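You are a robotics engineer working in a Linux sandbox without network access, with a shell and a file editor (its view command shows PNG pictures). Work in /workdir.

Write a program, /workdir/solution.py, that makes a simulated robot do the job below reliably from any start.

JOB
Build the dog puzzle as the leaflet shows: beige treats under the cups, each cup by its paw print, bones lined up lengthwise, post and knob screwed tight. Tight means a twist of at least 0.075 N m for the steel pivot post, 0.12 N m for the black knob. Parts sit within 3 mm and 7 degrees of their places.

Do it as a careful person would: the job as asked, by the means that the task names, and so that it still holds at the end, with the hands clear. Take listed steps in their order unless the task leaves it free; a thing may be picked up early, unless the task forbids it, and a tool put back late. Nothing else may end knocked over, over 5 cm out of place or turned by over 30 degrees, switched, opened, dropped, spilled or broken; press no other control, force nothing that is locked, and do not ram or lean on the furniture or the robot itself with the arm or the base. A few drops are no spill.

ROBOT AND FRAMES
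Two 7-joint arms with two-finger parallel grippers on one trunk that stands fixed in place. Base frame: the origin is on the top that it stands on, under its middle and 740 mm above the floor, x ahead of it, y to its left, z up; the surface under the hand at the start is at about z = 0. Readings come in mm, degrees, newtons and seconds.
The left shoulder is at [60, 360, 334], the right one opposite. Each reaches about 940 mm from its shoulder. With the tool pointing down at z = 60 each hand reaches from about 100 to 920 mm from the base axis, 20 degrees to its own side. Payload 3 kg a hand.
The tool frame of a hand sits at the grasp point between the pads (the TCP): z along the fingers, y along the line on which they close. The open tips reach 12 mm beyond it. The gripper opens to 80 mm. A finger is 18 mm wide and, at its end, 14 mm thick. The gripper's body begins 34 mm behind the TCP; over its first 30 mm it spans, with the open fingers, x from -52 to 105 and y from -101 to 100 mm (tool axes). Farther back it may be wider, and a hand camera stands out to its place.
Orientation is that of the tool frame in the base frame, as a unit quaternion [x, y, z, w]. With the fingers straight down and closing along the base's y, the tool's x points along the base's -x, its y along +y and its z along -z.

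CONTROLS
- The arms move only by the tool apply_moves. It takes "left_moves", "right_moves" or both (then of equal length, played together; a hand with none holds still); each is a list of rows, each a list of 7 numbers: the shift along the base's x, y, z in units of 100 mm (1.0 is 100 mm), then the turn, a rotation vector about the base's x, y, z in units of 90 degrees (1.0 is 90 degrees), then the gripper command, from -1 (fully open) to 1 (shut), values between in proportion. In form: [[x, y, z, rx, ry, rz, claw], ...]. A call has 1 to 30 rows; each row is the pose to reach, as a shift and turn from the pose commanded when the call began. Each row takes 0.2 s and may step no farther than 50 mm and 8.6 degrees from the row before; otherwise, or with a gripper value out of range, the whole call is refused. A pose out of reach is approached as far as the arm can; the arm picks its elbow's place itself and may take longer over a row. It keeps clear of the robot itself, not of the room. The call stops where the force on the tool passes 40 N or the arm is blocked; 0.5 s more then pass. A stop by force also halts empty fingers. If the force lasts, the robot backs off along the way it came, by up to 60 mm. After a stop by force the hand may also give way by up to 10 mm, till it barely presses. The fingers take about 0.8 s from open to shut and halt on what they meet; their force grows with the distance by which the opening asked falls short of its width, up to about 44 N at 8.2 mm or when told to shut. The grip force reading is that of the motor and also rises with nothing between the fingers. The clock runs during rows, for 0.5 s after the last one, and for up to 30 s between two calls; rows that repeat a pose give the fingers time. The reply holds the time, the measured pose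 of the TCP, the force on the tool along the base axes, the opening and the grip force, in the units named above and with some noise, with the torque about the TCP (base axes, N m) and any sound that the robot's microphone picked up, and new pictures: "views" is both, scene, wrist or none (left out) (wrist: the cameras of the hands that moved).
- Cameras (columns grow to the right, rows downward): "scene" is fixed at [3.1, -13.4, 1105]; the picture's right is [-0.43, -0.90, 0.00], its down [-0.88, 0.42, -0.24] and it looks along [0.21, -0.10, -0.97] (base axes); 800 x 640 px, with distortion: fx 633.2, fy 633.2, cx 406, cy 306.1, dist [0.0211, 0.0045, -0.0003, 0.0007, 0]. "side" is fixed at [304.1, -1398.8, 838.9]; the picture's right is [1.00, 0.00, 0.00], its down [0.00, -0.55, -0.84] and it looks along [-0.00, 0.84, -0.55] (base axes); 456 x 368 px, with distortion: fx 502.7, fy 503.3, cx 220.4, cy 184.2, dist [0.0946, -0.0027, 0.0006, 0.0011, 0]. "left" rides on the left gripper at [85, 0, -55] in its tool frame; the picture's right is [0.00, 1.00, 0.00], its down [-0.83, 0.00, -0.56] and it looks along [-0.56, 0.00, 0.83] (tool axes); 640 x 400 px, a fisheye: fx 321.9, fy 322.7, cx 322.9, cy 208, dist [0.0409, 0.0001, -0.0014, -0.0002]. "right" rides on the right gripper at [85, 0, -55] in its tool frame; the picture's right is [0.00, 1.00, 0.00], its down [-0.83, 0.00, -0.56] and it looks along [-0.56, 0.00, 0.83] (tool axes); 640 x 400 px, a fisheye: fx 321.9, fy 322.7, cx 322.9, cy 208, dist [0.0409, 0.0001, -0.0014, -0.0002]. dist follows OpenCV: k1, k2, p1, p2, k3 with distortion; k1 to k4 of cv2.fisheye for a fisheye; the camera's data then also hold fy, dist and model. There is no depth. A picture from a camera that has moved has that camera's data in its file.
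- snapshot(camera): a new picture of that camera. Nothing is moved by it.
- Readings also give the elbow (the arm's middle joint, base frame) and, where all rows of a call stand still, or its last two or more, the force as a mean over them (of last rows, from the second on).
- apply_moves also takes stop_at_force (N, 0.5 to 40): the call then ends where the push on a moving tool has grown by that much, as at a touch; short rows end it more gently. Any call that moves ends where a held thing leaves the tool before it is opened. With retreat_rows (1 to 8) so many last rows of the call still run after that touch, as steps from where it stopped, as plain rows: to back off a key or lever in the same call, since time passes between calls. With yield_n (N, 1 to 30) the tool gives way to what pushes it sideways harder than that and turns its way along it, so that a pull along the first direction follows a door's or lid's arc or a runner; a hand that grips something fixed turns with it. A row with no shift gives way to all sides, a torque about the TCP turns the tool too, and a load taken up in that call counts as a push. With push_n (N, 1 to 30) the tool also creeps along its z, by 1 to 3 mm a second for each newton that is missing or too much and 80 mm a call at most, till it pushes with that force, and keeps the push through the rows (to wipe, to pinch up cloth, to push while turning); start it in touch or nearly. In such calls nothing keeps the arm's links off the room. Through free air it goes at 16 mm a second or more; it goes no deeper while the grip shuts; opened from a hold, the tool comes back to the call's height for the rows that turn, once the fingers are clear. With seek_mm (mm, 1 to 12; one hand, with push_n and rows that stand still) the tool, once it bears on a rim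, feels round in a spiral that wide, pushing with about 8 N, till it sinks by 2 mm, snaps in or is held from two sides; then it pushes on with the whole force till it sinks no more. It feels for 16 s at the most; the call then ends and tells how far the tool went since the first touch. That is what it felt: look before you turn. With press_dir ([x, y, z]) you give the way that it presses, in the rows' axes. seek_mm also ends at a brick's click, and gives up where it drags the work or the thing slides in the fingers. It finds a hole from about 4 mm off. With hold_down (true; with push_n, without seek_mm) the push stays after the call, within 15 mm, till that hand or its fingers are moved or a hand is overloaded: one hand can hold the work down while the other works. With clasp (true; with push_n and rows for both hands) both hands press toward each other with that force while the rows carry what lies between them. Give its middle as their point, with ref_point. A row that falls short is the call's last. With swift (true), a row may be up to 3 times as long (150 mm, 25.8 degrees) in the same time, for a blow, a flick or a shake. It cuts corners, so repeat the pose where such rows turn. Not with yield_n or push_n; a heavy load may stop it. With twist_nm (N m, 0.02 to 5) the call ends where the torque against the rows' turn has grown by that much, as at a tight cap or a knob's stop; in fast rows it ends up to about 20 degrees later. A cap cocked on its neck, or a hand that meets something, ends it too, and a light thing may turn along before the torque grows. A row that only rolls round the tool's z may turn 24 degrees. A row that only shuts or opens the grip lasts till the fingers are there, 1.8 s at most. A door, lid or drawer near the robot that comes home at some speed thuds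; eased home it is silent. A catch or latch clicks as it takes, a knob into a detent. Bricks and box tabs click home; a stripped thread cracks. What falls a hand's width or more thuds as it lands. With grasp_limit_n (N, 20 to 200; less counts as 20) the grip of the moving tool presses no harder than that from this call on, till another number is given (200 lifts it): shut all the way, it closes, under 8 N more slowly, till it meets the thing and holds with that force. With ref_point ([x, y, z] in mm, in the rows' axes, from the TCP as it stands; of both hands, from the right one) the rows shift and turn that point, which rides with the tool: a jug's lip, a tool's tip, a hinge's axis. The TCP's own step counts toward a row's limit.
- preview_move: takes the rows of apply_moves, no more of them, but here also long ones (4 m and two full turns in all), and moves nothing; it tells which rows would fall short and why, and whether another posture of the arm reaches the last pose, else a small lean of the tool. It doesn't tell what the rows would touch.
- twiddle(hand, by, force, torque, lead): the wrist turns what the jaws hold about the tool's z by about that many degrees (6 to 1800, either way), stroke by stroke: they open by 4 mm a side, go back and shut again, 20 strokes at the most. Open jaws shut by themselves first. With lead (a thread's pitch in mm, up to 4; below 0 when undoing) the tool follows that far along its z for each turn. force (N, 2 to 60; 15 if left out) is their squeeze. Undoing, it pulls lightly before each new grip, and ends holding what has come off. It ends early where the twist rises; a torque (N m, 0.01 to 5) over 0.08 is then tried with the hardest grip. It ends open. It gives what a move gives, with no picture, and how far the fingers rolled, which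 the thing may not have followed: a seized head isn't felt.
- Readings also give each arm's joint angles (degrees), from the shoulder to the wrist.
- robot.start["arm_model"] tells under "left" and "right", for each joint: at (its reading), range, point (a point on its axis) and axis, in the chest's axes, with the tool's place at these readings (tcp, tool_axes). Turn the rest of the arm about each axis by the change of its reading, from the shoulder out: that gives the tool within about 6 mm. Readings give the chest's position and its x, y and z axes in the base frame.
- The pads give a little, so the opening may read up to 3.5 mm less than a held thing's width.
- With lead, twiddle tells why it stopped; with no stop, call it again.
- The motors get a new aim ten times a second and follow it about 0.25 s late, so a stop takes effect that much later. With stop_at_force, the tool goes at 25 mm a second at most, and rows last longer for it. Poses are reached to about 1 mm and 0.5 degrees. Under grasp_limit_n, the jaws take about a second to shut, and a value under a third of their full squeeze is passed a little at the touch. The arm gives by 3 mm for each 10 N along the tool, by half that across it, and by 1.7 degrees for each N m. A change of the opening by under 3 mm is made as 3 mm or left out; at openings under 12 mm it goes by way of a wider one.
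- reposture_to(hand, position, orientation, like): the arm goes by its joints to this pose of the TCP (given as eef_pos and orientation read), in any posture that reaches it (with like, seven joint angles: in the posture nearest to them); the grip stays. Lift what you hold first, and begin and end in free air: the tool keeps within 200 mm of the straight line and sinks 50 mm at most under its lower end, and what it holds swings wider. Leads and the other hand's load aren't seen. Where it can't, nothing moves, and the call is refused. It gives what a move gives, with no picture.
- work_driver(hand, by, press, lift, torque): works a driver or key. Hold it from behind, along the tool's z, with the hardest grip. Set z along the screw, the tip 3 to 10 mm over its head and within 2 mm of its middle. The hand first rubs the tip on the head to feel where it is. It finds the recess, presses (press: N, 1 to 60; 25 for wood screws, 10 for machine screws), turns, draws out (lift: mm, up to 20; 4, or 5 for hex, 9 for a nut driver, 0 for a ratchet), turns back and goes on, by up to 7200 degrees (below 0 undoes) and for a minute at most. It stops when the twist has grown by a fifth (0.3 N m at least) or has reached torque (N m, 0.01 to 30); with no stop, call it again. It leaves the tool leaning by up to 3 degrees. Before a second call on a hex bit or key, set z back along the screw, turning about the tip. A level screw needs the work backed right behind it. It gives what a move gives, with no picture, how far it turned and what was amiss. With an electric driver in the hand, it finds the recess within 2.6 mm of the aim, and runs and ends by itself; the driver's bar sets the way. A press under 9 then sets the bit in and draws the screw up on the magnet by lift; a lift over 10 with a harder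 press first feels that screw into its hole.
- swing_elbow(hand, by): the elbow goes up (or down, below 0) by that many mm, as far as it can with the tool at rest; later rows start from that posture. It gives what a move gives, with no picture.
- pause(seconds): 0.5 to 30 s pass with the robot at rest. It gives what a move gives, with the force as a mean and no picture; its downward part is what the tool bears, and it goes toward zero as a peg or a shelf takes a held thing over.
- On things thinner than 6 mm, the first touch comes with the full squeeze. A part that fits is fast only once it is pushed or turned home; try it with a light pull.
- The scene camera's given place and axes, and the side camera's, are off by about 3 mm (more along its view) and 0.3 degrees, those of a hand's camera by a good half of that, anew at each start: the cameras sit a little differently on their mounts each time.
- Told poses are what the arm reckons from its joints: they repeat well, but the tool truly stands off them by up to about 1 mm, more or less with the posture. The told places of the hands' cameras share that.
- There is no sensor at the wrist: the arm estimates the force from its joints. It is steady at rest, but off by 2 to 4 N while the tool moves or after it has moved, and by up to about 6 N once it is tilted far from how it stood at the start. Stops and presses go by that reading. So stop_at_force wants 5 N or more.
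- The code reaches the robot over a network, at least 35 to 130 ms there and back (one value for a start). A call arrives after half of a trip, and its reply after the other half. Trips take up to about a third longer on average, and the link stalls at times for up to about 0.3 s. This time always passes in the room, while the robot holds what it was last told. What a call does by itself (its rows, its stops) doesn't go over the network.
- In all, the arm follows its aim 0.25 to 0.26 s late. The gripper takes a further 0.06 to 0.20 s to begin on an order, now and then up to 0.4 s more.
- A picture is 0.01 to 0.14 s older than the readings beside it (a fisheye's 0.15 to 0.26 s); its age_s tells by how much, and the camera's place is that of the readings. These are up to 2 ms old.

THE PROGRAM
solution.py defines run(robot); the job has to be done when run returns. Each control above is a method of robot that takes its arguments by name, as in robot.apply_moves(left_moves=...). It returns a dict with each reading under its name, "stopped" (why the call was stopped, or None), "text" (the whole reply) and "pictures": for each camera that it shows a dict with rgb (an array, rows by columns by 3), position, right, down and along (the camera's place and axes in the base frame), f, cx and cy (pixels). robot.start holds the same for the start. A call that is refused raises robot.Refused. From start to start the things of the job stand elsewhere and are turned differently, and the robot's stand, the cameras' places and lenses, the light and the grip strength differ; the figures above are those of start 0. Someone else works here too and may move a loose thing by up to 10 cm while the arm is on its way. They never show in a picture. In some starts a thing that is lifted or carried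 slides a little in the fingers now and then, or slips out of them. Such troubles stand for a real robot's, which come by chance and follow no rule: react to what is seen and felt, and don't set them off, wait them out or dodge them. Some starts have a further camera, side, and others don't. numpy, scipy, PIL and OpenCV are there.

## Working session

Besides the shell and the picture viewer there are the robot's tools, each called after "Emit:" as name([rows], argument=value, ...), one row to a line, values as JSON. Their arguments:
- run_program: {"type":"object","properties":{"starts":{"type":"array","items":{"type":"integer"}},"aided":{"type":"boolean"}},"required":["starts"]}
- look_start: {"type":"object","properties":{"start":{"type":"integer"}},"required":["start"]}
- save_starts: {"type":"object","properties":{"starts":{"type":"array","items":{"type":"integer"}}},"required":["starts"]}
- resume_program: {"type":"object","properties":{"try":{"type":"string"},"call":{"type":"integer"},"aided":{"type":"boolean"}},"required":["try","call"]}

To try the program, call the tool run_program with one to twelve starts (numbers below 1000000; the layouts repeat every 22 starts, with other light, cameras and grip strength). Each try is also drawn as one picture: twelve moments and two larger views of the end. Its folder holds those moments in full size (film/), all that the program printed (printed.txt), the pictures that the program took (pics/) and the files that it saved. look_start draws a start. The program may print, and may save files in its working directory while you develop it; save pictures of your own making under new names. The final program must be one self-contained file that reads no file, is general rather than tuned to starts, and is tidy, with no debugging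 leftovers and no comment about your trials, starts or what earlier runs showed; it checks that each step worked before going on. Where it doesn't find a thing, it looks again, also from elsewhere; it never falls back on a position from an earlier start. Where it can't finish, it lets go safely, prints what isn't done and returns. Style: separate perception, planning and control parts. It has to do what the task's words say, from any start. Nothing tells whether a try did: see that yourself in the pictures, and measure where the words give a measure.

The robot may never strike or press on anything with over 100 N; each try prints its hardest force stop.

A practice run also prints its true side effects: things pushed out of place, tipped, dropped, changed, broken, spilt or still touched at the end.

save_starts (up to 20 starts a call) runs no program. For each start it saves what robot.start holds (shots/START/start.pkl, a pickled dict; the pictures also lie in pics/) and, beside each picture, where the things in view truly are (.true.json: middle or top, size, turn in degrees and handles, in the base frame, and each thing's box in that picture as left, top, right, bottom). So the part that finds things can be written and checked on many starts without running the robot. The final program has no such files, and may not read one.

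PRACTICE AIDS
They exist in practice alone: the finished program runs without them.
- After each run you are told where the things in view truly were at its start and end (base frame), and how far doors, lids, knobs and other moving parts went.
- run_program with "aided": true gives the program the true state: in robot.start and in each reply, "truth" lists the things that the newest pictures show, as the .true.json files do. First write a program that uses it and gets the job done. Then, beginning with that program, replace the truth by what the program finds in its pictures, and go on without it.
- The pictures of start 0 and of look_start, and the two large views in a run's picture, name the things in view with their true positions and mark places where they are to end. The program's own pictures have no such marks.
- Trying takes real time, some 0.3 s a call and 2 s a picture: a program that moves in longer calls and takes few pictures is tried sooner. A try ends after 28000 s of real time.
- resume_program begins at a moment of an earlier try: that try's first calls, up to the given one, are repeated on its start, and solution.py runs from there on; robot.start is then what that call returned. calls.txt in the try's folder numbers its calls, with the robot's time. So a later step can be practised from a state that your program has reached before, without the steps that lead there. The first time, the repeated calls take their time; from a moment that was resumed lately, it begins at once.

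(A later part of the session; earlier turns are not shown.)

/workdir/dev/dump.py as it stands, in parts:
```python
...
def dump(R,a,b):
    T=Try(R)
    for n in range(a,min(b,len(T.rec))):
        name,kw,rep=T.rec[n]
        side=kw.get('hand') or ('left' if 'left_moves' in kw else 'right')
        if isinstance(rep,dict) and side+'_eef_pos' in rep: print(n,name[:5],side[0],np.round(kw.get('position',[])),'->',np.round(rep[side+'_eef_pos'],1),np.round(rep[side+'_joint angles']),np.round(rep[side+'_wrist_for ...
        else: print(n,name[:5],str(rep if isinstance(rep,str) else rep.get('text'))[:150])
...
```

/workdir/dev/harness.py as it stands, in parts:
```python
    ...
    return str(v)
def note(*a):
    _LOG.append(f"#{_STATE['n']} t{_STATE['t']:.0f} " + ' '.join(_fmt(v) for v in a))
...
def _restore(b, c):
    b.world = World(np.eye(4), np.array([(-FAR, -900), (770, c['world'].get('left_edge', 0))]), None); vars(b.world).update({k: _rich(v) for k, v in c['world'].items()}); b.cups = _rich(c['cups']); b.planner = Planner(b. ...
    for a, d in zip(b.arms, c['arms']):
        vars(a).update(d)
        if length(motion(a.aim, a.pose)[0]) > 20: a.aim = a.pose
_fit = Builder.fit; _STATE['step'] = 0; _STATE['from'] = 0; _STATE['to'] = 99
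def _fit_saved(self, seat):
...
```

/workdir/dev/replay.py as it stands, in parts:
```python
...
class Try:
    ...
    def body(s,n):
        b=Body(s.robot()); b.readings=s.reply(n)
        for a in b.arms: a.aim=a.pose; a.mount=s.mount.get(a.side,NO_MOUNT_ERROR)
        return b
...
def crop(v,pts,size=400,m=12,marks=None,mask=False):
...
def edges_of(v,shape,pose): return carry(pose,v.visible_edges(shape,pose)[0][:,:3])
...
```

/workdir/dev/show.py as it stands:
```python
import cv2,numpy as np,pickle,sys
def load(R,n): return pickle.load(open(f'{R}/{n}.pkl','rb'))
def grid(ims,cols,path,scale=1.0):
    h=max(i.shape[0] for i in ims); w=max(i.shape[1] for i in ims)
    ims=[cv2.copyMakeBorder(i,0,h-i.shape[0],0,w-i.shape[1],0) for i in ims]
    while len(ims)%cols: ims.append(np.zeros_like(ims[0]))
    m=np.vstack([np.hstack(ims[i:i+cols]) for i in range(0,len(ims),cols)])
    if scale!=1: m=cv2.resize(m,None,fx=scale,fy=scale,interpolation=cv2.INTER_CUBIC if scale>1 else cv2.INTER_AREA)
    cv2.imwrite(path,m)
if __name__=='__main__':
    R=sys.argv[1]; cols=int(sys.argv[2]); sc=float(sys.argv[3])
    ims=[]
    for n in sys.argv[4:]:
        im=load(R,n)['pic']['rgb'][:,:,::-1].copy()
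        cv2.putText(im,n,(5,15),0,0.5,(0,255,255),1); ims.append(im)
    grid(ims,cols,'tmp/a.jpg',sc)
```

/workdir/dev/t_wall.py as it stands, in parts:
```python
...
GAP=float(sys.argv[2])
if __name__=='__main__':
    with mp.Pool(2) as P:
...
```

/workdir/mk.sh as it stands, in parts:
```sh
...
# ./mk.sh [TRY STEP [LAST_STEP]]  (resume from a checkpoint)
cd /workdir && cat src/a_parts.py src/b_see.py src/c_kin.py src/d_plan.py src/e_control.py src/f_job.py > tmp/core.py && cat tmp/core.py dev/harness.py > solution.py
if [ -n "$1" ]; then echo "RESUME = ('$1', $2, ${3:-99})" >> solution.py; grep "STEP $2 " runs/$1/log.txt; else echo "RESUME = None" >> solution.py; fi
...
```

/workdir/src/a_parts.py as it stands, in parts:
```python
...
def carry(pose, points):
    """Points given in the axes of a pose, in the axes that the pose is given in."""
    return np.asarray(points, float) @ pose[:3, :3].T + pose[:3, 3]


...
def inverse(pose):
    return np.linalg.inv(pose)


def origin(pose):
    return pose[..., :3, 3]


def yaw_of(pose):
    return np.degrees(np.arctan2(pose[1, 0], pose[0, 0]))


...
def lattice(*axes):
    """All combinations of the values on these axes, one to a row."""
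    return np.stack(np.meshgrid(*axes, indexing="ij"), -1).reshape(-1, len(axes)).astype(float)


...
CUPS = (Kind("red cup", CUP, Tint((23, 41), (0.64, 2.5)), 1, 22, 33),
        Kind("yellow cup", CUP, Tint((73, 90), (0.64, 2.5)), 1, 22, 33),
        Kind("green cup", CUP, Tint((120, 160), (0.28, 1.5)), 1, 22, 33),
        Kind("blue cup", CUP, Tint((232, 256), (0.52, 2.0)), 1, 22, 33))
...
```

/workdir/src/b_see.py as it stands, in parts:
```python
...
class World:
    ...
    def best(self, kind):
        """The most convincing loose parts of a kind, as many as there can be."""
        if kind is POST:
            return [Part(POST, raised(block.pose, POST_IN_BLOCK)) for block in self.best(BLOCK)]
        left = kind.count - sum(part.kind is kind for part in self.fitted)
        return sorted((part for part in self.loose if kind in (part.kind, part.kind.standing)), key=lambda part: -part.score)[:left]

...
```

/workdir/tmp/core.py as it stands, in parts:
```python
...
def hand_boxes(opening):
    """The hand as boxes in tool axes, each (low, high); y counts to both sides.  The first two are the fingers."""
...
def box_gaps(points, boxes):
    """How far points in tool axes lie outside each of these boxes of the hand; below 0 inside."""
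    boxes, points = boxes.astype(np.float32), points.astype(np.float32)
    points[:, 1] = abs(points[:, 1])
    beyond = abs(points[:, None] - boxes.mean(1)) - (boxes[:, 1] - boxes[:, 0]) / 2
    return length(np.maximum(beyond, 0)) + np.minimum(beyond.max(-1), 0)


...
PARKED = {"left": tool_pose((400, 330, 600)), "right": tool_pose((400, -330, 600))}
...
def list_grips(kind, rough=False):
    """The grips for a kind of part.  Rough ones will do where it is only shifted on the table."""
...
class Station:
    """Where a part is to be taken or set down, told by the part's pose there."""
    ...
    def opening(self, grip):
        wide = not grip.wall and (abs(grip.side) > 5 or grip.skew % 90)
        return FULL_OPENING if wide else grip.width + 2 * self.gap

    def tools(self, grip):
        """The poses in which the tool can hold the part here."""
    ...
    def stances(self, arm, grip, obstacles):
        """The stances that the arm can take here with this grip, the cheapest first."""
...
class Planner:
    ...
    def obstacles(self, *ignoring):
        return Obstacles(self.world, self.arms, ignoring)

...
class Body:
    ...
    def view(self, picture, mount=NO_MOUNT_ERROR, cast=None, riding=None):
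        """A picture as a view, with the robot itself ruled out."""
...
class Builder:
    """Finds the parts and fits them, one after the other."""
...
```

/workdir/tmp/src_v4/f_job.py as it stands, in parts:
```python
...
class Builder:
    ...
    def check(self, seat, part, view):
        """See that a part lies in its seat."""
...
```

```bash
cd /workdir; cat src/c_kin.py
```

```text
# =============================================================================
# Planning
# =============================================================================


def tool_poses(places, yaws, pitches):
    """Tool poses, in bulk.  At pitch 0 the fingers point down; above 0 the hand leans to its camera's side."""
    places = np.atleast_2d(places)
    angles = np.stack(np.broadcast_arrays(yaws, 180 - np.asarray(pitches), places[:, 0])[:2], 1)
    poses = np.tile(np.eye(4), (len(angles), 1, 1))
    poses[:, :3, :3] = Rotation.from_euler("ZY", angles, degrees=True).as_matrix()
    poses[:, :3, 3] = places
    return poses


def tool_pose(place, yaw=0.0, pitch=0.0):
    return tool_poses(place, yaw, pitch)[0]


def heading(tools):
    return np.degrees(np.arctan2(-tools[..., 0, 1], tools[..., 1, 1]))


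def pitch_of(tool):
    return np.degrees(np.arctan2(-tool[2, 0], -tool[2, 2]))


def tip_drop(pitch):
    """How far the finger tips reach below the TCP."""
    return 12 * np.cos(np.radians(pitch)) + 9 * abs(np.sin(np.radians(pitch)))


def body_drop(pitch):
    """How far the box on the hand's back, or its camera, reaches below the TCP."""
    return max(x * np.sin(np.radians(pitch)) + z * np.cos(np.radians(pitch)) for x, z in ((-52, -49), (105, -43)))


def hand_boxes(opening):
    """The hand as boxes in tool axes, each (low, high); y counts to both sides.  The first two are the fingers."""
    half = opening / 2
    return np.array([[(-10, half, -10), (10, half + 14, 12)],
                     [(-11, half, -38), (11, half + 27, -10)],
                     [(-23, -70, -105), (23, 70, -37)],         # the body
                     [(-19, -102, -105), (19, 102, -37)],
                     [(-52, -21, -110), (-20, 21, -49)],        # the box on its back
                     [(65, -22, -90), (105, 22, -43)],          # the camera
                     [(20, -12, -110), (70, 12, -80)],          # its bracket
                     [(-48, -48, -200), (48, 48, -105)]], float)


def corners(box):
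    return lattice(*box.T)


def box_gaps(points, boxes):
    """How far points in tool axes lie outside each of these boxes of the hand; below 0 inside."""
    boxes, points = boxes.astype(np.float32), points.astype(np.float32)
    points[:, 1] = abs(points[:, 1])
    beyond = abs(points[:, None] - boxes.mean(1)) - (boxes[:, 1] - boxes[:, 0]) / 2
    return length(np.maximum(beyond, 0)) + np.minimum(beyond.max(-1), 0)


def stand_balls(shoulders):
    """The camera pole, which leans back, and the arms' bases as balls: their middles and radii."""
    pole = [(-0.2 * max(z - 60, 0), 0, z, 52 if z < 50 else 26) for z in range(10, 900, 30)]
    bracket = [(x, 0, 90, 24) for x in (-45, 20, 45)]
    bases = [(x, y, z, 72 if z < 150 else 60) for x, y, _ in shoulders for z in range(30, 280, 40)]
    balls = np.array(pole + bracket + bases, float)
    return balls[:, :3], balls[:, 3]


OVERHANG = 102.0        # the radius of an arm's base above its foot
BASE_PLATE = np.array([(x, side * y, z) for side in (1, -1) for x, y, z in (
    (45, 60, 15), (10, 99, 0), (10, 99, 15), (-130, 82, 0), (-130, 82, 15), (-155, 45, 0), (-130, 45, 110), (0, 50, 140))])
POLE_BRACKET = lattice(np.linspace(-70, 71, 9), np.linspace(-26, 26, 4), (75, 90, 105))


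def robot_stand(shoulders):
    """Points round the robot's fixed parts, with the margin that the robot itself keeps from its arms' bases."""
    solids = [lifted(circle(52), z) for z in (0, 22, 45)]
    solids += [lifted(circle(28, 16, (-0.2 * (z - 60), 0)), z) for z in range(60, 500, 20)]
    solids.append(POLE_BRACKET)
    for x, y, _ in shoulders:
        solids += [lifted(circle(np.interp(z, (25, 40, 145, 170), (94, OVERHANG, OVERHANG, 80)), 72, (x, y)), z) for z in range(0, 280, 10)]
        solids.append(lattice(np.arange(-154, -20, 14.5), (-104, 104), (0, 20, 40, 60)) + (x, y, 0))
    return np.vstack(solids)


ELBOW_UP = (0, 10, 0, 120, 0, 50, 0)
CRAMPED = np.array([(0, 31, 35, 120, -17, 50, 0), (0, 52, 70, 120, -35, 50, 0),         # the elbow swung aside
                    (0, 75, 67, 162, -90, 110, 0),                                      # and folded
                    (0, 25, 20, 158, 140, -10, 0), (0, 25, -20, 158, 140, -10, 0)])     # the wrist turned over
BRANCHES = np.vstack([ELBOW_UP, CRAMPED, CRAMPED * (1, 1, -1, 1, -1, 1, 1)])


class Kinematics:
    """One arm's joints, from the robot's own model.  All methods take many postures at once."""

    UPPER_ARM, LOWER_ARM = slice(0, 8), slice(8, 22)     # among the balls

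    def __init__(self, start, side):
        model = start["arm_model"][side]
        chest = frame(start["chest position"])
        chest[:3, :3] = np.array(start["chest axes"]).T
        self.at = np.array(model["at"], float)
        self.low, self.high = np.array(model["range"], float).T
        self.points = carry(chest, model["point"])
        self.axes = unit(np.array(model["axis"]) @ chest[:3, :3].T)
        self.tool = frame(start[side + "_eef_pos"], Rotation.from_quat(start[side + "_orientation"]).as_rotvec(degrees=True))
        self.shoulder = self.points[0]
        self.cross = np.cross(np.eye(3)[None], self.axes[:, None])

    def chain(self, joints):
        """The tool's poses, and the points and axes of the joints."""
        angles = np.radians(joints - self.at)[..., None, None]
        turns = np.eye(3) + np.sin(angles) * self.cross + (1 - np.cos(angles)) * (self.cross @ self.cross)
        turn, shift = np.tile(np.eye(3), (len(joints), 1, 1)), np.zeros((len(joints), 3))
        points, axes = np.zeros((2, len(joints), 7, 3))
        for k in range(7):
            points[:, k], axes[:, k] = turn @ self.points[k] + shift, turn @ self.axes[k]
            turn = turn @ turns[:, k]
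            shift = points[:, k] - turn @ self.points[k]
        links = np.tile(np.eye(4), (len(joints), 1, 1))
        links[:, :3, :3], links[:, :3, 3] = turn, shift
        return links @ self.tool, points, axes

    def errors(self, joints, goals):
        """What the tool lacks of its goals (in m and rad), and how the joints act on that."""
        tools, points, axes = self.chain(joints)
        turn = Rotation.from_matrix(goals[:, :3, :3] @ tools[:, :3, :3].transpose(0, 2, 1)).as_rotvec()
        slopes = np.concatenate([np.cross(axes, origin(tools)[:, None] - points) / 1000, axes], 2)
        return np.c_[(origin(goals) - origin(tools)) / 1000, turn], slopes.transpose(0, 2, 1)

    def solve(self, goals, like=ELBOW_UP):
        """The postures that reach these poses with the elbow and the wrist lying as in the given ones."""
        def bearing(points):
            return np.degrees(np.arctan2(*(points - self.shoulder)[:, 1::-1].T))

        joints = np.zeros((len(goals), 7)) + like
        wrists = origin(goals) - 200 * goals[:, :3, 2]
        joints[:, 0] = wrapped(bearing(wrists) - bearing(self.chain(joints)[1][:, 6])) * self.axes[0, 2]
        tools, _, axes = self.chain(joints)
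        joints[:, 6] += wrapped(heading(goals) - heading(tools)) * np.sign(axes[:, 6, 2])
        joints = self.follow(joints, goals, 16, held=[2])
        middle = (self.low[6] + self.high[6]) / 2
        joints[:, 6] = middle + wrapped(joints[:, 6] - middle)
        return joints

    def follow(self, joints, goals, rounds=8, held=()):
        """The postures that reach the goals from these with the least motion, as the robot's rows do."""
        for _ in range(rounds):
            error, slopes = self.errors(joints, goals)
            slopes[:, :, held] = 0
            back = slopes.transpose(0, 2, 1)
            step = np.degrees(back @ np.linalg.solve(slopes @ back + 1e-5 * np.eye(6), error[..., None]))[..., 0]
            joints = joints + step / np.maximum(abs(step).max(1, keepdims=True) / 25, 1)
        return joints

    def leeway(self, joints, goals):
        """Degrees to the nearest joint limit or singular posture; -inf where the posture misses its goal."""
        low = np.maximum(self.low, [-180, -180, -180, 34, -180, -180, -360])      # the elbow is straight at 27
        high = self.high - abs(joints[..., 2:3]) / 12 * np.eye(7)[3]              # swung aside, it folds less far
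        room = np.minimum(np.minimum(joints - low, high - joints).min(-1), length(joints[..., [1, 5]]) / 1.5)
        return np.where(length(self.errors(joints, goals)[0]) < 2e-3, room, -np.inf)

    def balls(self, joints):
        """The middles of balls that enclose the arm and its hand, for each posture, and the balls' radii."""
        tools, points, axes = self.chain(np.atleast_2d(joints))
        shoulder, upper, elbow, wrist, flange = (points[:, k] for k in (0, 2, 3, 4, 6))
        across, along, tcp = tools[:, :3, 1], tools[:, :3, 2], origin(tools)
        bulge = -np.sign(self.shoulder[1]) * axes[:, 5]
        forearm = wrist - 380 * axes[:, 4] * np.sign(((wrist - elbow) * axes[:, 4]).sum(1, keepdims=True))
        links = [(shoulder - 75 * axes[:, 1], shoulder + 75 * axes[:, 1], 3, 59),
                 (shoulder + (upper - shoulder) / 4, upper, 5, 62),
                 (elbow - 56 * axes[:, 3], elbow + 56 * axes[:, 3], 3, 60),
                 (forearm, wrist, 6, 62),
                 (0.6 * wrist + 0.4 * forearm + 60 * bulge, wrist + 80 * bulge, 3, 50),
                 (flange - 140 * along, flange - 20 * along, 3, 56),
                 (tcp - 70 * along - 68 * across, tcp - 70 * along + 68 * across, 4, 40),
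                 (tcp - 64 * along + 85 * tools[:, :3, 0], tcp - 20 * along, 2, 36)]
        middles = np.concatenate([np.linspace(a, b, count, axis=1) for a, b, count, _ in links], 1)
        return middles, np.concatenate([[radius] * count for _, _, count, radius in links])
```

```bash
cd /workdir; cat > tmp/t_1046.py <<'E'
import sys; sys.path.insert(0,'dev')
from replay import *
exec(open('dev/harness.py').read().split('_fit = Builder.fit')[0].replace('def note','def note_'))
c=[c for c in pickle.load(open('runs/067_start1046/check.pkl','rb')) if c['step']==7][0]
class Rb: start=c['start']; Refused=KeyError
B=Builder(Rb); r=dict(c['start'])
for a in B.arms: r[a.side+'_joint angles']=a.parked_posture
B.body.readings=r; _restore(B,c)
for a in B.arms: a.aim=PARKED[a.side]
W=B.world
if __name__=='__main__':
  print(origin(W.board.pose),yaw_of(W.board.pose))
  for p in W.loose+W.fitted: print(p.kind.name, bool(p.kind.standing), origin(p.pose), round(yaw_of(p.pose)), round(p.score,2))
  part=W.best(CUPS[1])[0]; ob=B.planner.obstacles(part); st=Station(part.kind,part.pose)
  print(part.kind.shape.handle, part.kind.shape.box)
  for g in list_grips(part.kind,True):
    t=st.tools(g); load=carry(inverse(t[0])@st.pose,st.kind.shape.skin)
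    self_gap=box_gaps(load,hand_boxes(st.opening(g))[0 if g.skew else 2:]).min()
    room=ob.room(t,st.opening(g),station=st)
    if room.max()>-3: print(g,round(self_gap,1),room.round(1),[[round(s.cost) for s in st.stances(a,g,ob)] for a in B.arms])
E
python3 tmp/t_1046.py
```

```text
[304.48 190.33   0.  ] -90.00688483135247
brown treat False [ 440.28 -476.72    0.  ] 0 0.01
knob False [423.07 -19.47   0.  ] 0 0.81
white bone False [ 454.89 -164.16    0.  ] 81 0.65
spacer False [163.3  169.49   0.  ] 0 0.78
orange bone False [156.41 -69.64   0.  ] 159 0.76
teal bone False [286.24 -91.43   0.  ] 90 0.57
brown treat False [580.67 286.54   0.  ] 0 0.57
post's block False [449.06  76.32   0.  ] 0 0.81
collar False [582.56 426.09   0.  ] 0 0.63
yellow cup True [424.17 297.38   0.  ] -2 0.42
brown treat False [344.11 521.29   0.  ] 0 0.65
green cup False [471.64 596.83   0.  ] 0 0.63
brown treat False [415.02 398.92   0.  ] 0 0.54
brown treat False [471.92 397.63   0.  ] 0 0.54
beige treat False [262.5  312.33  14.5 ] -90 1.0
beige treat False [346.5  312.32  14.5 ] -90 1.0
beige treat False [262.47  68.33  14.5 ] -90 1.0
beige treat False [346.47  68.32  14.5 ] -90 1.0
red cup False [262.5  312.33  23.  ] -90 1.0
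blue cup False [346.5  312.32  23.  ] -90 1.0
-17.504079755808526 [[-30.09 -25.     0.  ]
 [ 30.22  25.    52.91]]
Grip(width=22, pitch=0, offset=np.float64(-17.504079755808526), side=0, skew=180, tip=0.0, wall=False) 0.7 [-2.4] [[], []]
Grip(width=22, pitch=0, offset=np.float64(-17.504079755808526), side=-4, skew=180, tip=0.0, wall=False) -1.6 [-2.4] [[], []]
Grip(width=22, pitch=0, offset=np.float64(-17.504079755808526), side=4, skew=180, tip=0.0, wall=False) -1.6 [-2.4] [[], []]
Grip(width=22, pitch=-16, offset=np.float64(-17.504079755808526), side=0, skew=0, tip=0.0, wall=False) -5.8 [1.5] [[], []]
Grip(width=22, pitch=-16, offset=np.float64(-17.504079755808526), side=-4, skew=0, tip=0.0, wall=False) -5.8 [1.5] [[], []]
Grip(width=22, pitch=-16, offset=np.float64(-17.504079755808526), side=4, skew=0, tip=0.0, wall=False) -5.8 [1.5] [[], []]
Grip(width=22, pitch=16, offset=np.float64(-17.504079755808526), side=0, skew=180, tip=0.0, wall=False) -5.8 [8.3] [[], []]
Grip(width=22, pitch=16, offset=np.float64(-17.504079755808526), side=-4, skew=180, tip=0.0, wall=False) -5.8 [8.2] [[], []]
Grip(width=22, pitch=16, offset=np.float64(-17.504079755808526), side=4, skew=180, tip=0.0, wall=False) -5.8 [8.6] [[], []]
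Grip(width=22, pitch=-31, offset=np.float64(-17.504079755808526), side=0, skew=0, tip=0.0, wall=False) -7.5 [5.6] [[], []]
Grip(width=22, pitch=-31, offset=np.float64(-17.504079755808526), side=-4, skew=0, tip=0.0, wall=False) -7.5 [5.5] [[], []]
Grip(width=22, pitch=-31, offset=np.float64(-17.504079755808526), side=4, skew=0, tip=0.0, wall=False) -7.5 [5.8] [[], []]
Grip(width=22, pitch=29, offset=np.float64(-17.504079755808526), side=0, skew=180, tip=0.0, wall=False) -5.3 [5.] [[], []]
Grip(width=22, pitch=29, offset=np.float64(-17.504079755808526), side=-4, skew=180, tip=0.0, wall=False) -5.3 [4.8] [[], []]
Grip(width=22, pitch=29, offset=np.float64(-17.504079755808526), side=4, skew=180, tip=0.0, wall=False) -5.3 [5.2] [[], []]
Grip(width=22, pitch=-45, offset=np.float64(-17.504079755808526), side=0, skew=0, tip=0.0, wall=False) -7.3 [3.9] [[], []]
Grip(width=22, pitch=-45, offset=np.float64(-17.504079755808526), side=-4, skew=0, tip=0.0, wall=False) -7.3 [3.7] [[], []]
Grip(width=22, pitch=-45, offset=np.float64(-17.504079755808526), side=4, skew=0, tip=0.0, wall=False) -7.3 [4.1] [[], []]
```

```bash
cd /workdir; cat > tmp/v1046.py <<'E'
import sys; sys.path.insert(0,'tmp'); sys.path.insert(0,'dev')
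from t_1046 import *
T=Try('067_start1046'); part=W.best(CUPS[1])[0]; ims=[]
for n in (157,162,164,166,179,210,220):
    try: v=T.view(n)
    except Exception as e: print(n,e); continue
    try: ims.append(crop(v,carry(part.pose,lattice((-70,70),(-70,70),(0,50))),380,marks=[edges_of(v,part.kind.shape,part.pose)]))
    except Exception as e: print(n,e)
cv2.imwrite('tmp/v.png',grid(ims,4))
E
python3 tmp/v1046.py
```

```text
Traceback (most recent call last):
  File "/workdir/tmp/v1046.py", line 9, in <module>
    cv2.imwrite('tmp/v.png',grid(ims,4))
                            ~~~~^^^^^^^
TypeError: grid() missing 1 required positional argument: 'path'
```

View /workdir/tmp/v.png

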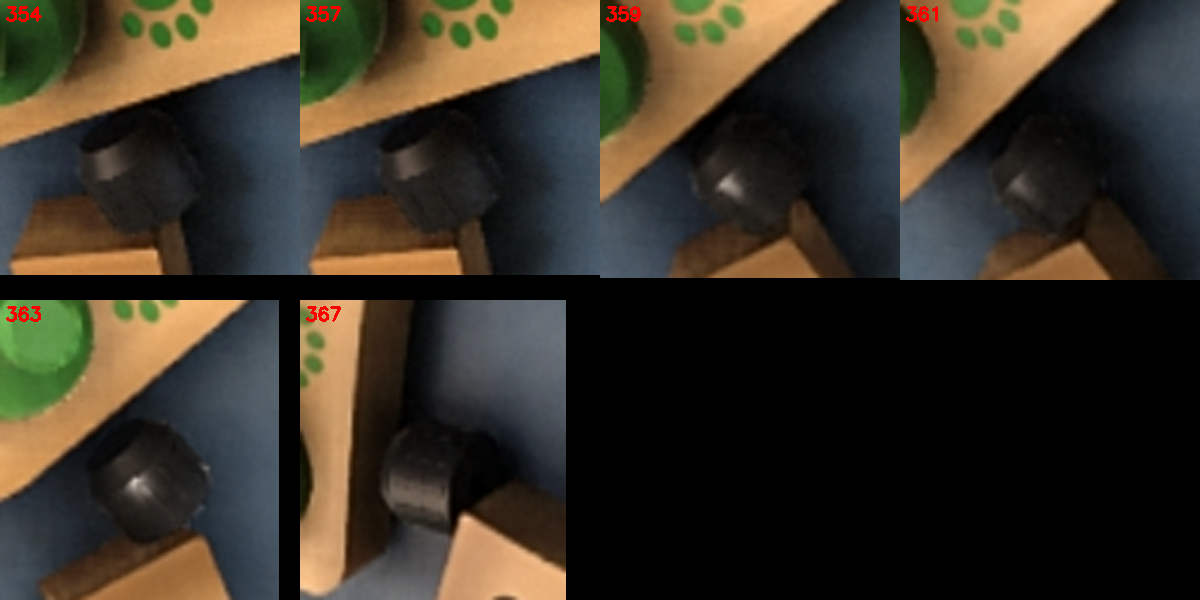

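```bash
cd /workdir; sed -i "s|cv2.imwrite('tmp/v.png',grid(ims,4))|grid(ims,4,'tmp/v.png')|" tmp/v1046.py; grep -n "def grid" -A12 dev/show.py; python3 tmp/v1046.py
```

```text
3:def grid(ims,cols,path,scale=1.0):
4-    h=max(i.shape[0] for i in ims); w=max(i.shape[1] for i in ims)
5-    ims=[cv2.copyMakeBorder(i,0,h-i.shape[0],0,w-i.shape[1],0) for i in ims]
6-    while len(ims)%cols: ims.append(np.zeros_like(ims[0]))
7-    m=np.vstack([np.hstack(ims[i:i+cols]) for i in range(0,len(ims),cols)])
8-    if scale!=1: m=cv2.resize(m,None,fx=scale,fy=scale,interpolation=cv2.INTER_CUBIC if scale>1 else cv2.INTER_AREA)
9-    cv2.imwrite(path,m)
10-if __name__=='__main__':
11-    R=sys.argv[1]; cols=int(sys.argv[2]); sc=float(sys.argv[3])
12-    ims=[]
13-    for n in sys.argv[4:]:
14-        im=load(R,n)['pic']['rgb'][:,:,::-1].copy()
15-        cv2.putText(im,n,(5,15),0,0.5,(0,255,255),1); ims.append(im)
```

View /workdir/tmp/v.png

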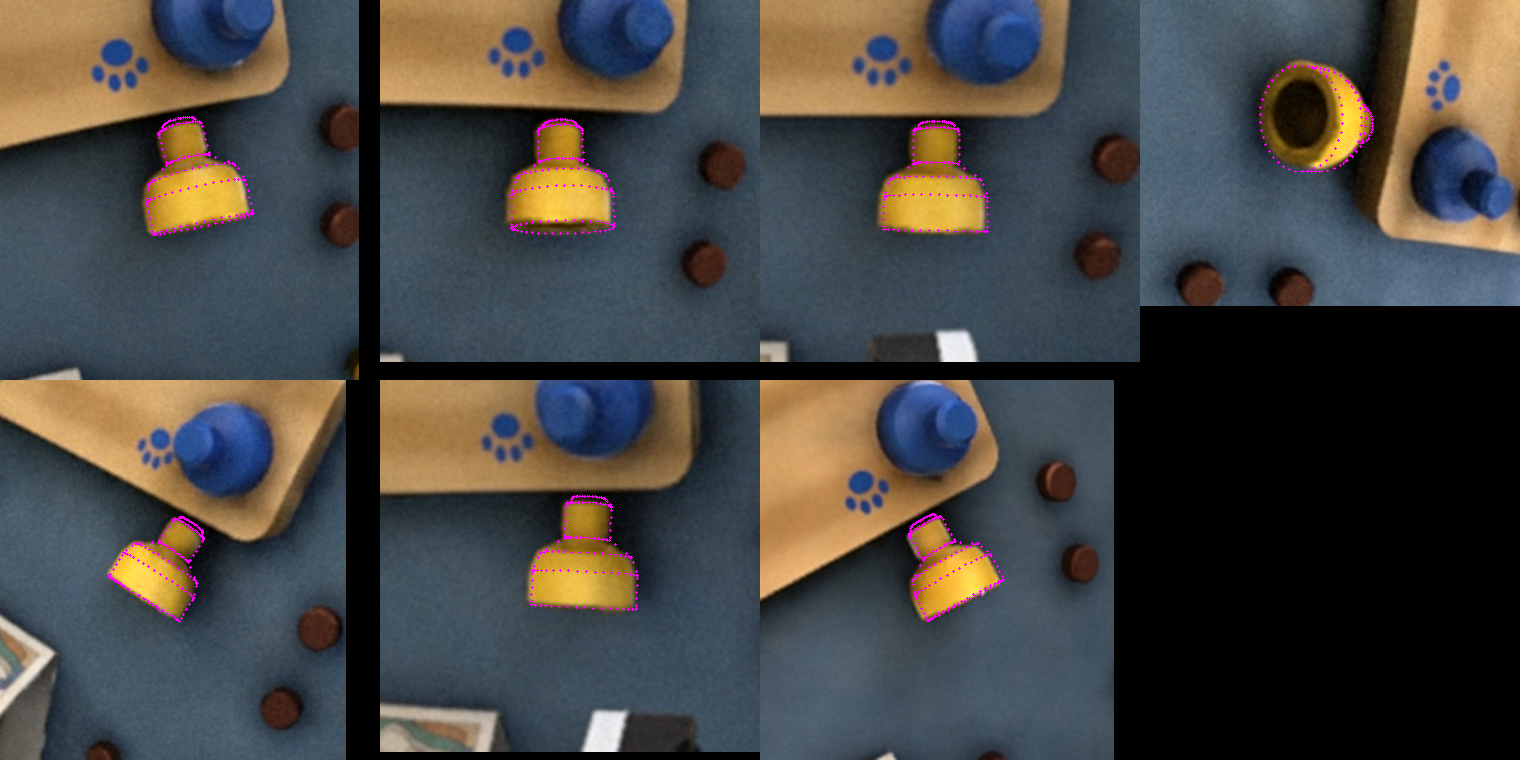

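```bash
cd /workdir; sed -n 250,494p src/b_see.py
```

```text
        for points in (shape.face, shape.halo):
            spots = turn * (points @ (1, 1j)) + ((guesses[:, :2] - area[0]) @ (1, 1j))[:, None]
            means.append(sample(layers, np.stack([spots.imag, spots.real], -1) / cell).mean(1).T)
        (face, face_seen), (halo, halo_seen) = means
        return face / np.maximum(face_seen, 0.75) - (halo + 0.3 * (1 - halo_seen))

    if not len(seeds):
        return []
    yaws = np.arange(0, shape.period, 10) if shape.period else [0]
    guesses = np.vstack([lifted(seeds, yaw) for yaw in yaws])
    scores = np.concatenate([merits(chunk) for chunk in np.array_split(guesses, 1 + len(guesses) // 2000)])
    nudges = lattice((-1, 0, 1), (-1, 0, 1), (-1, 0, 1) if shape.period else (0,))
    found = []
    while len(found) < most and scores.max() > 0.2:
        best = guesses[scores.argmax()]
        for step in (3, 3, 2, 1, 1):
            nearby = best + step * nudges
            best = nearby[merits(nearby).argmax()]
        found.append(Part(kind, upright((best[0], best[1], foot), best[2]), merits(best[None])[0]))
        scores[scores.argmax()] = 0
        scores[length(guesses[:, :2] - best[:2]) < 1.5 * shape.radius] = 0
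    return found


def match_silhouette(view, like, shape, pose, reach):
    """Slide a convex part over its support till its silhouette covers the like pixels best.  Returns the merit and the pose."""
    rings = view.project(carry(pose, shape.rings))
    middle = carry(pose, shape.height / 2 * UP)
    rim, span = (int(np.clip(size * view.scale(middle), 2, 50)) for size in (5, reach))
    corner = np.floor(rings.min((0, 1))).astype(int) - rim - 2
    size = np.minimum(np.ptp(rings, axis=(0, 1)).astype(int), 400) + 2 * rim + 6
    face = np.zeros(size[::-1], np.uint8)
    for piece in zip(rings, rings[1:]):
        cv2.fillConvexPoly(face, cv2.convexHull(np.rint(8 * (np.vstack(piece) - corner)).astype(np.int32)), 1, shift=3)
    halo = (cv2.distanceTransform(1 - face, cv2.DIST_L2, 3) <= rim + 1) - cv2.dilate(face, np.ones((3, 3)))
    pixels = lattice(*(np.arange(-span, count + span) for count in size[::-1]))[:, ::-1] + corner
    seen = sample(view.clear, pixels) > length(middle - view.eye)
    layers = [layer.reshape(size[::-1] + 2 * span).astype(np.float32) for layer in (sample(like, pixels) * seen, seen)]
    (inside, inside_seen), (outside, outside_seen) = (
        [cv2.matchTemplate(layer, (mask / mask.sum()).astype(np.float32), cv2.TM_CCORR) for layer in layers] for mask in (face, halo))
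    _, merit, _, best = cv2.minMaxLoc(inside / np.maximum(inside_seen, 0.75) - outside - 0.3 * (1 - outside_seen))
    slopes = view.project(middle + np.eye(3)[:2]) - view.project(middle)
    return merit, shifted(pose, (*np.linalg.solve(slopes.T, np.subtract(best, span)), 0))


def hollow(view, part):
    """Whether the middle of a round part's top is clearly darker than the ring round it."""
    middle, ring = (sample(view.logs, view.project(carry(part.pose, lifted(circle(radius), part.kind.shape.height))))
                    for radius in (2.5, 8.7))
    return ring[:, 0].mean() - middle[:, 0].mean() > 0.3


def refine(view, like, part):
    """A rough sighting, bettered by the part's silhouette and then by its edges, and scored by both."""
    kind, shape = part.kind, part.kind.shape
    slack = (5, 5, 2, 0.3, 0.3, 5) if kind is BOARD else (5, 5, 0, 0, 0, 5 if shape.period else 0)
    guesses = [(part.score, part.pose @ upright((0, 0, 0), turn)) for turn in range(0, 360 if shape.period == 360 else 1, 15)]
    for reach in (45, 15) if kind is BOARD else (10,) if shape.radius < 40 else ():
        guesses = sorted((match_silhouette(view, like, shape, pose, reach) for _, pose in guesses), key=lambda guess: -guess[0])
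    fits = [(merit, align([view], shape, pose, slack, (12, 8, 5, 3, 1) if kind is BOARD else (3, 2, 1))) for merit, pose in guesses[:8]]
    merit, fit = max(fits, key=lambda pair: pair[0] * pair[1].support)
    return Part(kind, upright((*origin(fit.pose)[:2], part.pose[2, 3]), yaw_of(fit.pose)), merit * fit.support)


def sight(view, kind, area=TABLE_AREA, foot=0.0):
    """The parts of a kind in this view, found by their colour and borne out by their edges."""
    like = view.colours.likeness(kind.tint)
    parts = [refine(view, like, part) for part in spot(view, like, kind, area, foot, kind.count + (4 if kind.shape.radius < 20 else 1))]
    parts = [part for part in parts if part.score > 0.25
             and (kind.shape.period or kind in CUPS or hollow(view, part) == bool(kind.shape.bore))]
    return sorted(parts, key=lambda part: -part.score)


def recognise(view, part):
    """A part that its edges alone show to be still about where it was, in a list, which is empty if they don't."""
    fit = align([view], part.kind.shape, part.pose, (4, 4, 0, 0, 0, 4 if part.kind.shape.period else 0), (4, 2, 1))
    return [Part(part.kind, fit.pose, 0.55 * fit.support)] if fit.support > 0.75 and fit.shown > 0.7 else []


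def around(pose, reach):
    return origin(pose)[:2] + np.array([[-reach], [reach]])


def overlap(part, other):
    """Whether two sightings claim the same place."""
    return any(a.kind.shape.depth(carry(inverse(a.pose), origin(b.pose))[None])[0] > -5
               for a, b in ((part, other), (other, part)))


def measure_held(view, kind, tool, hold):
    """Where a part is between the fingers.  It may have slid down since it was taken, or swung about the pads."""
    shape = kind.shape
    slack = (0.6, 0.3, 2.5, 0.3, 1.0, 0.5 if shape.period else 0)
    fit = align([view], shape, tool @ hold, slack)
    guesses = [tool @ hold @ frame(-slide * UP) for slide in np.arange(5, min(shape.height - kind.tip_height, 27), 5)]
    guesses += [tool @ frame(turn=(0, swing, 0)) @ hold for swing in (-13, -6, 6, 13)]
    others = [align([view], shape, guess, np.multiply(slack, 1.5)) for guess in guesses if fit.support < 0.68]
    return max([fit, *others], key=lambda other: other.support + 0.12 * (other is fit))


def measure_base(view, shape, pose):
    """Where the board, or a bone on it, is now.  It may have been pushed or turned a little."""
    slack = (3, 3, 1, 0.2, 0.2, 1.5)
    fit = align([view], shape, pose, slack, (5, 3, 2, 1, 1))
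    guesses = [upright((0, 0, 0), turn) for turn in (-14, -6, 6, 14)] + [frame(shift) for shift in lifted(circle(8, 6), 0)]
    others = [align([view], shape, pose @ guess, slack, (5, 3, 2, 1, 1)) for guess in guesses if fit.support < 0.65]
    return max([fit, *others], key=lambda other: other.support + 0.08 * (other is fit))


def calibrate(views, board):
    """Solve for a hand camera's mounting error from views of the board at several turns of the wrist."""
    slack, mount_slack = (5, 5, 0.3, 0.3, 0.3, 3), (2, 2, 3, 0.3, 0.3, 0.3)
    pose = align(views, BARE_BOARD, board, slack, (8, 5, 3), mount_slack).pose
    pose = max((pose, pose @ upright((0, 0, 0), 180)), key=lambda pose: check_fit(views, PRINTED_BOARD, pose).support)
    return align(views, PRINTED_BOARD, pose, slack, (2, 1, 1), mount_slack)


def read_paws(views, board):
    """The cups in the order of the wells, as the colours of the paw prints beside the wells tell."""
    gaps = np.zeros((len(PAWS), len(CUPS)))
    for view, (k, paw) in itertools.product(views, enumerate(PAWS)):
        pad = carry(board, lifted(circle(2.5, 8, paw + PAW_PAD), BOARD_TOP))
        if view.shows(pad).all():
            hue = np.median(sample(view.colours.hue, view.project(pad)))
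            gaps[k] += [abs(wrapped(hue - np.mean(cup.tint.hue))) for cup in CUPS]
    order = min(itertools.permutations(range(len(CUPS))), key=lambda order: gaps[range(len(PAWS)), order].sum())
    return [CUPS[k] for k in order]


def find_surroundings(views, board):
    """The table's extent, and points on the leaflet, which leans back from where the table is lost from sight."""
    cell, area = 5.0, np.array([(150.0, -1000.0), (900.0, 1000.0)])
    xs, ys = (np.arange(low, high, cell) for low, high in area.T)
    table, seen = np.max([view.plan(view.colours.table, area, 0, cell) for view in views], 0)
    bare = cv2.morphologyEx((table > 0.5).astype(np.uint8), cv2.MORPH_OPEN, np.ones((4, 4)))
    far_edge = xs[bare.sum(1) * cell > 200].max(initial=700)
    bare[(seen == 0) & (xs > 450)[:, None]] = 1
    corners = (carry(board, lifted(BARE_BOARD.outline, 0))[:, :2] - area[0]) / cell
    cv2.fillConvexPoly(bare, np.rint(corners[:, ::-1]).astype(np.int32), 1)
    bare = cv2.morphologyEx(bare, cv2.MORPH_CLOSE, np.ones((21, 21))) > 0
    across = np.flatnonzero(bare[xs < 450].mean(0) > 0.5)
    bare[xs < 450] = True
    foot = np.array([(xs[np.argmin(bare[:, k])] - cell, ys[k]) for k in across[3:-3:2] if not bare[xs < 680, k].all()])
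    lean = np.tan(np.radians(28))
    leaflet = [lifted(foot.reshape(-1, 2) + (z * lean, 0), z) for z in np.arange(0, 275, 15)]
    return np.array([(-FAR, ys[across[0]]), (far_edge, ys[across[-1]])]), np.vstack(leaflet)


class World:
    """What is known of the table: the board, the loose parts, the fitted parts and the things round them."""

    def __init__(self, board, table, leaflet):
        self.board = Part(BOARD, board)
        self.table, self.leaflet = table, leaflet
        self.loose, self.fitted = [], []
        self.strays = set()     # the kinds that have been dropped or lost: they may lie toppled, or on the board
        self.post_in_block = True

    def move(self, part, pose):
        """Note where a part of the puzzle is now.  The board takes the fitted parts along; the others can only turn."""
        if part is self.board:
            change = upright((*origin(pose)[:2], 0), yaw_of(pose)) @ inverse(part.pose)
            for other in (part, *self.fitted):
                other.pose = change @ other.pose
        else:
            part.pose = upright(origin(part.pose), yaw_of(pose))

    def standing_posts(self):
        return [Part(POST, raised(part.pose, POST_IN_BLOCK))
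                for part in self.loose if part.kind is BLOCK and self.post_in_block]

    def parts(self):
        return [self.board, *self.fitted, *self.loose, *self.standing_posts()]

    def built(self, kind):
        return next(part for part in (self.board, *self.fitted) if part.kind is kind)

    def best(self, kind):
        """The most convincing loose parts of a kind, as many as there can be."""
        if kind is POST:
            return [Part(POST, raised(block.pose, POST_IN_BLOCK)) for block in self.best(BLOCK)]
        left = kind.count - sum(part.kind is kind for part in self.fitted)
        return sorted((part for part in self.loose if kind in (part.kind, part.kind.standing)), key=lambda part: -part.score)[:left]

    def forget(self, part):
        self.loose = [other for other in self.loose if other is not part]

    def miss(self, kind):
        self.strays |= {kind} & set(LOOSE_KINDS)

    def take(self, part):
        self.forget(part)
        self.post_in_block &= part.kind is not POST

    def put_back(self, part):
        if part.kind is POST:
            self.post_in_block = True
        else:
            self.loose.append(part)

    @staticmethod
    def doubt(parts):
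        """Let new sightings outweigh these."""
        for part in parts:
            part.score /= 2

    def look_for(self, view, expected):
        """The part that a close view shows for an expected one, or None."""
        self.doubt(part for part in self.loose if apart(part.pose, expected.pose) < 1)
        self.observe(view, around(expected.pose, 130))
        self.loose = [part for part in self.loose if part.score > 0.05]
        return min(self.best(expected.kind.standing or expected.kind), key=lambda part: apart(part.pose, expected.pose), default=None)

    def sightings(self, view, area):
        """All that looks like a loose part in an area, the most convincing first."""
        view = view.without([self.leaflet, *(part.skin for part in self.fitted)])
        toppled = [lying for kind in self.strays for lying in TOPPLED.get(kind, [])]
        parts = [part for kind in (*self.strays, *toppled) if kind.tint not in (WOOD, BEIGE.tint)
                 for part in sight(view, kind, area, BOARD_TOP) if overlap(part, self.board)]
        view = view.without([self.board.skin])
        parts += [part for kind in (*LOOSE_KINDS, *toppled) for part in sight(view, kind, area)]
        return sorted(parts, key=lambda part: -part.score)

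    def observe(self, view, area=TABLE_AREA):
        """Bring the loose parts in an area up to date with a view."""
        table, seen, past = view.colours.table, [], view
        for part in self.sightings(view, area):
            behind_leaflet = length(self.leaflet[:, :2] - origin(part.pose)[:2]).min(initial=FAR) < 12
            if past.shows(part.skin).mean() > 0.3 and not behind_leaflet and not any(overlap(part, other) for other in seen):
                seen.append(part)
                past = past.without([part.skin])
        view = view.without([self.leaflet, self.board.skin, *(part.skin for part in self.fitted)])
        for old in list(self.loose):
            if within(origin(old.pose)[:2], area, 1).all() and not any(overlap(old, new) for new in seen):
                seen += recognise(view, old)
            face = carry(old.pose, lifted(old.kind.shape.face, old.kind.shape.level))
            rivals = [new for new in seen if overlap(old, new)]
            gone = view.shows(face).mean() > 0.7 and sample(table, view.project(face)).mean() > 0.6
            if gone or any(new.score > (0.6 if new.kind is old.kind else 0.9) * old.score for new in rivals):
                self.forget(old)
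            else:
                seen = [new for new in seen if new not in rivals]
        self.loose += seen
```

```bash
cd /workdir; cat dev/scen_topple.py; cat dev/scen_wall2.py; grep -l SLIP runs/*/log.txt | wc -l; grep -h SLIP runs/*/log.txt | wc -l; ls -d runs/* | wc -l
```

```text
# dev scenario: topple parts on purpose, then stand them up again
_lg, _er = list_grips, Planner.errand
def _no(): raise Setback('cannot topple')
def _topple(self, seat, plain=False):
    global list_grips
    def lg(kind, rough=False):
        if not rough or plain: return _lg(kind)
        if kind.standing: return [replace(g, skew=180 - g.skew) for g in _lg(kind, True) if abs(g.tip) >= 60]
        return [Grip(kind.grip_width, 29, tip=-74), Grip(kind.grip_width, -45, tip=74)]
    list_grips = lg; Planner.errand = lambda s, parts, target: s.staged(parts[0], target) or _no()
    try:
        errand, view = self.approach(self.target(seat)); self.take(errand, view)
    finally:
        list_grips = _lg; Planner.errand = _er
    if plain: return self.put_aside()
    self.world.strays.add(seat.kind)
    spot = origin(self.load.aside.pose)[:2]
    self.put_aside()
    for h in (240, 130):
        for v in self.look_at(spot, h):
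            self.world.observe(v, around(frame((*spot, 0)), 200))
            note('toppled', h, [(round(float(p.kind.shape.height)), origin(p.pose).round(), round(yaw_of(p.pose)), round(float(p.score), 2)) for p in self.world.best(seat.kind)])
def _build(self):
    self.persist(self.survey)
    seats = leaflet_steps(self.cups)
    last = None
    for k, times in PLAN:
        seat = seats[k]; note('SCEN', seat.kind.name, times)
        with self.watching():
            if k != last: _topple(self, seat, True)
            last = k
            for _ in range(times): _topple(self, seat)
            self.persist(lambda attempt: self.fetch(seat))
            self.persist(lambda attempt: self.put_aside())
    self.withdraw()
Builder.build = _build

# dev scenario: slide the orange bone to the right arm's base by its wall, then fetch it
def _build(self):
    self.persist(self.survey)
    seat = leaflet_steps(self.cups)[10]
    global list_grips
    _lg, _er = list_grips, Planner.errand
    list_grips = lambda kind, rough=False: [g for g in _lg(kind, True) if g.wall and g.skew == 90 and g.width == 11 and g.pitch in (8, 16)] if rough else _lg(kind)
    Planner.errand = lambda s, parts, target: s.staged(parts[0], target, np.inf)
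    errand, view = self.approach(self.target(seat)); self.take(errand, view)
    list_grips, Planner.errand = _lg, _er
    arm = self.load.arm
    g = [g for g in wall_grips() if g.skew == 90 and g.width == 11 and g.pitch == errand.transfer.grip.pitch][0]
    arm.go(raised(arm.aim, -HOVER + 6), step=10)
    now = arm.pose @ self.load.hold
    goal = upright((*SPOT[:2], 6), SPOT[2] + 180 * np.round((yaw_of(now) - SPOT[2]) / 180)) @ inverse(self.load.hold)
    with self.watching():
        note('slide', arm.feel(goal, step=4, force=10), origin(arm.pose @ self.load.hold))
    arm.feel(raised(arm.aim, -9))
    part = Part(ORANGE, upright(origin(arm.pose @ self.load.hold) * (1, 1, 0), SPOT[2])); self.world.put_back(part)
    self.load = None; arm.set_fingers(22); arm.go(raised(arm.aim, 13) @ frame(turn=(0, -10, 0)), step=5)
    self.world.look_for(arm.go(raised(arm.aim, 60), step=12, look=True), part)
    self.persist(lambda attempt: self.park(arm))
    note('SCEN fetch')
    with self.watching():
        self.persist(lambda attempt: self.fetch(seat))
    self.withdraw()
Builder.build = _build
37
46
225
```

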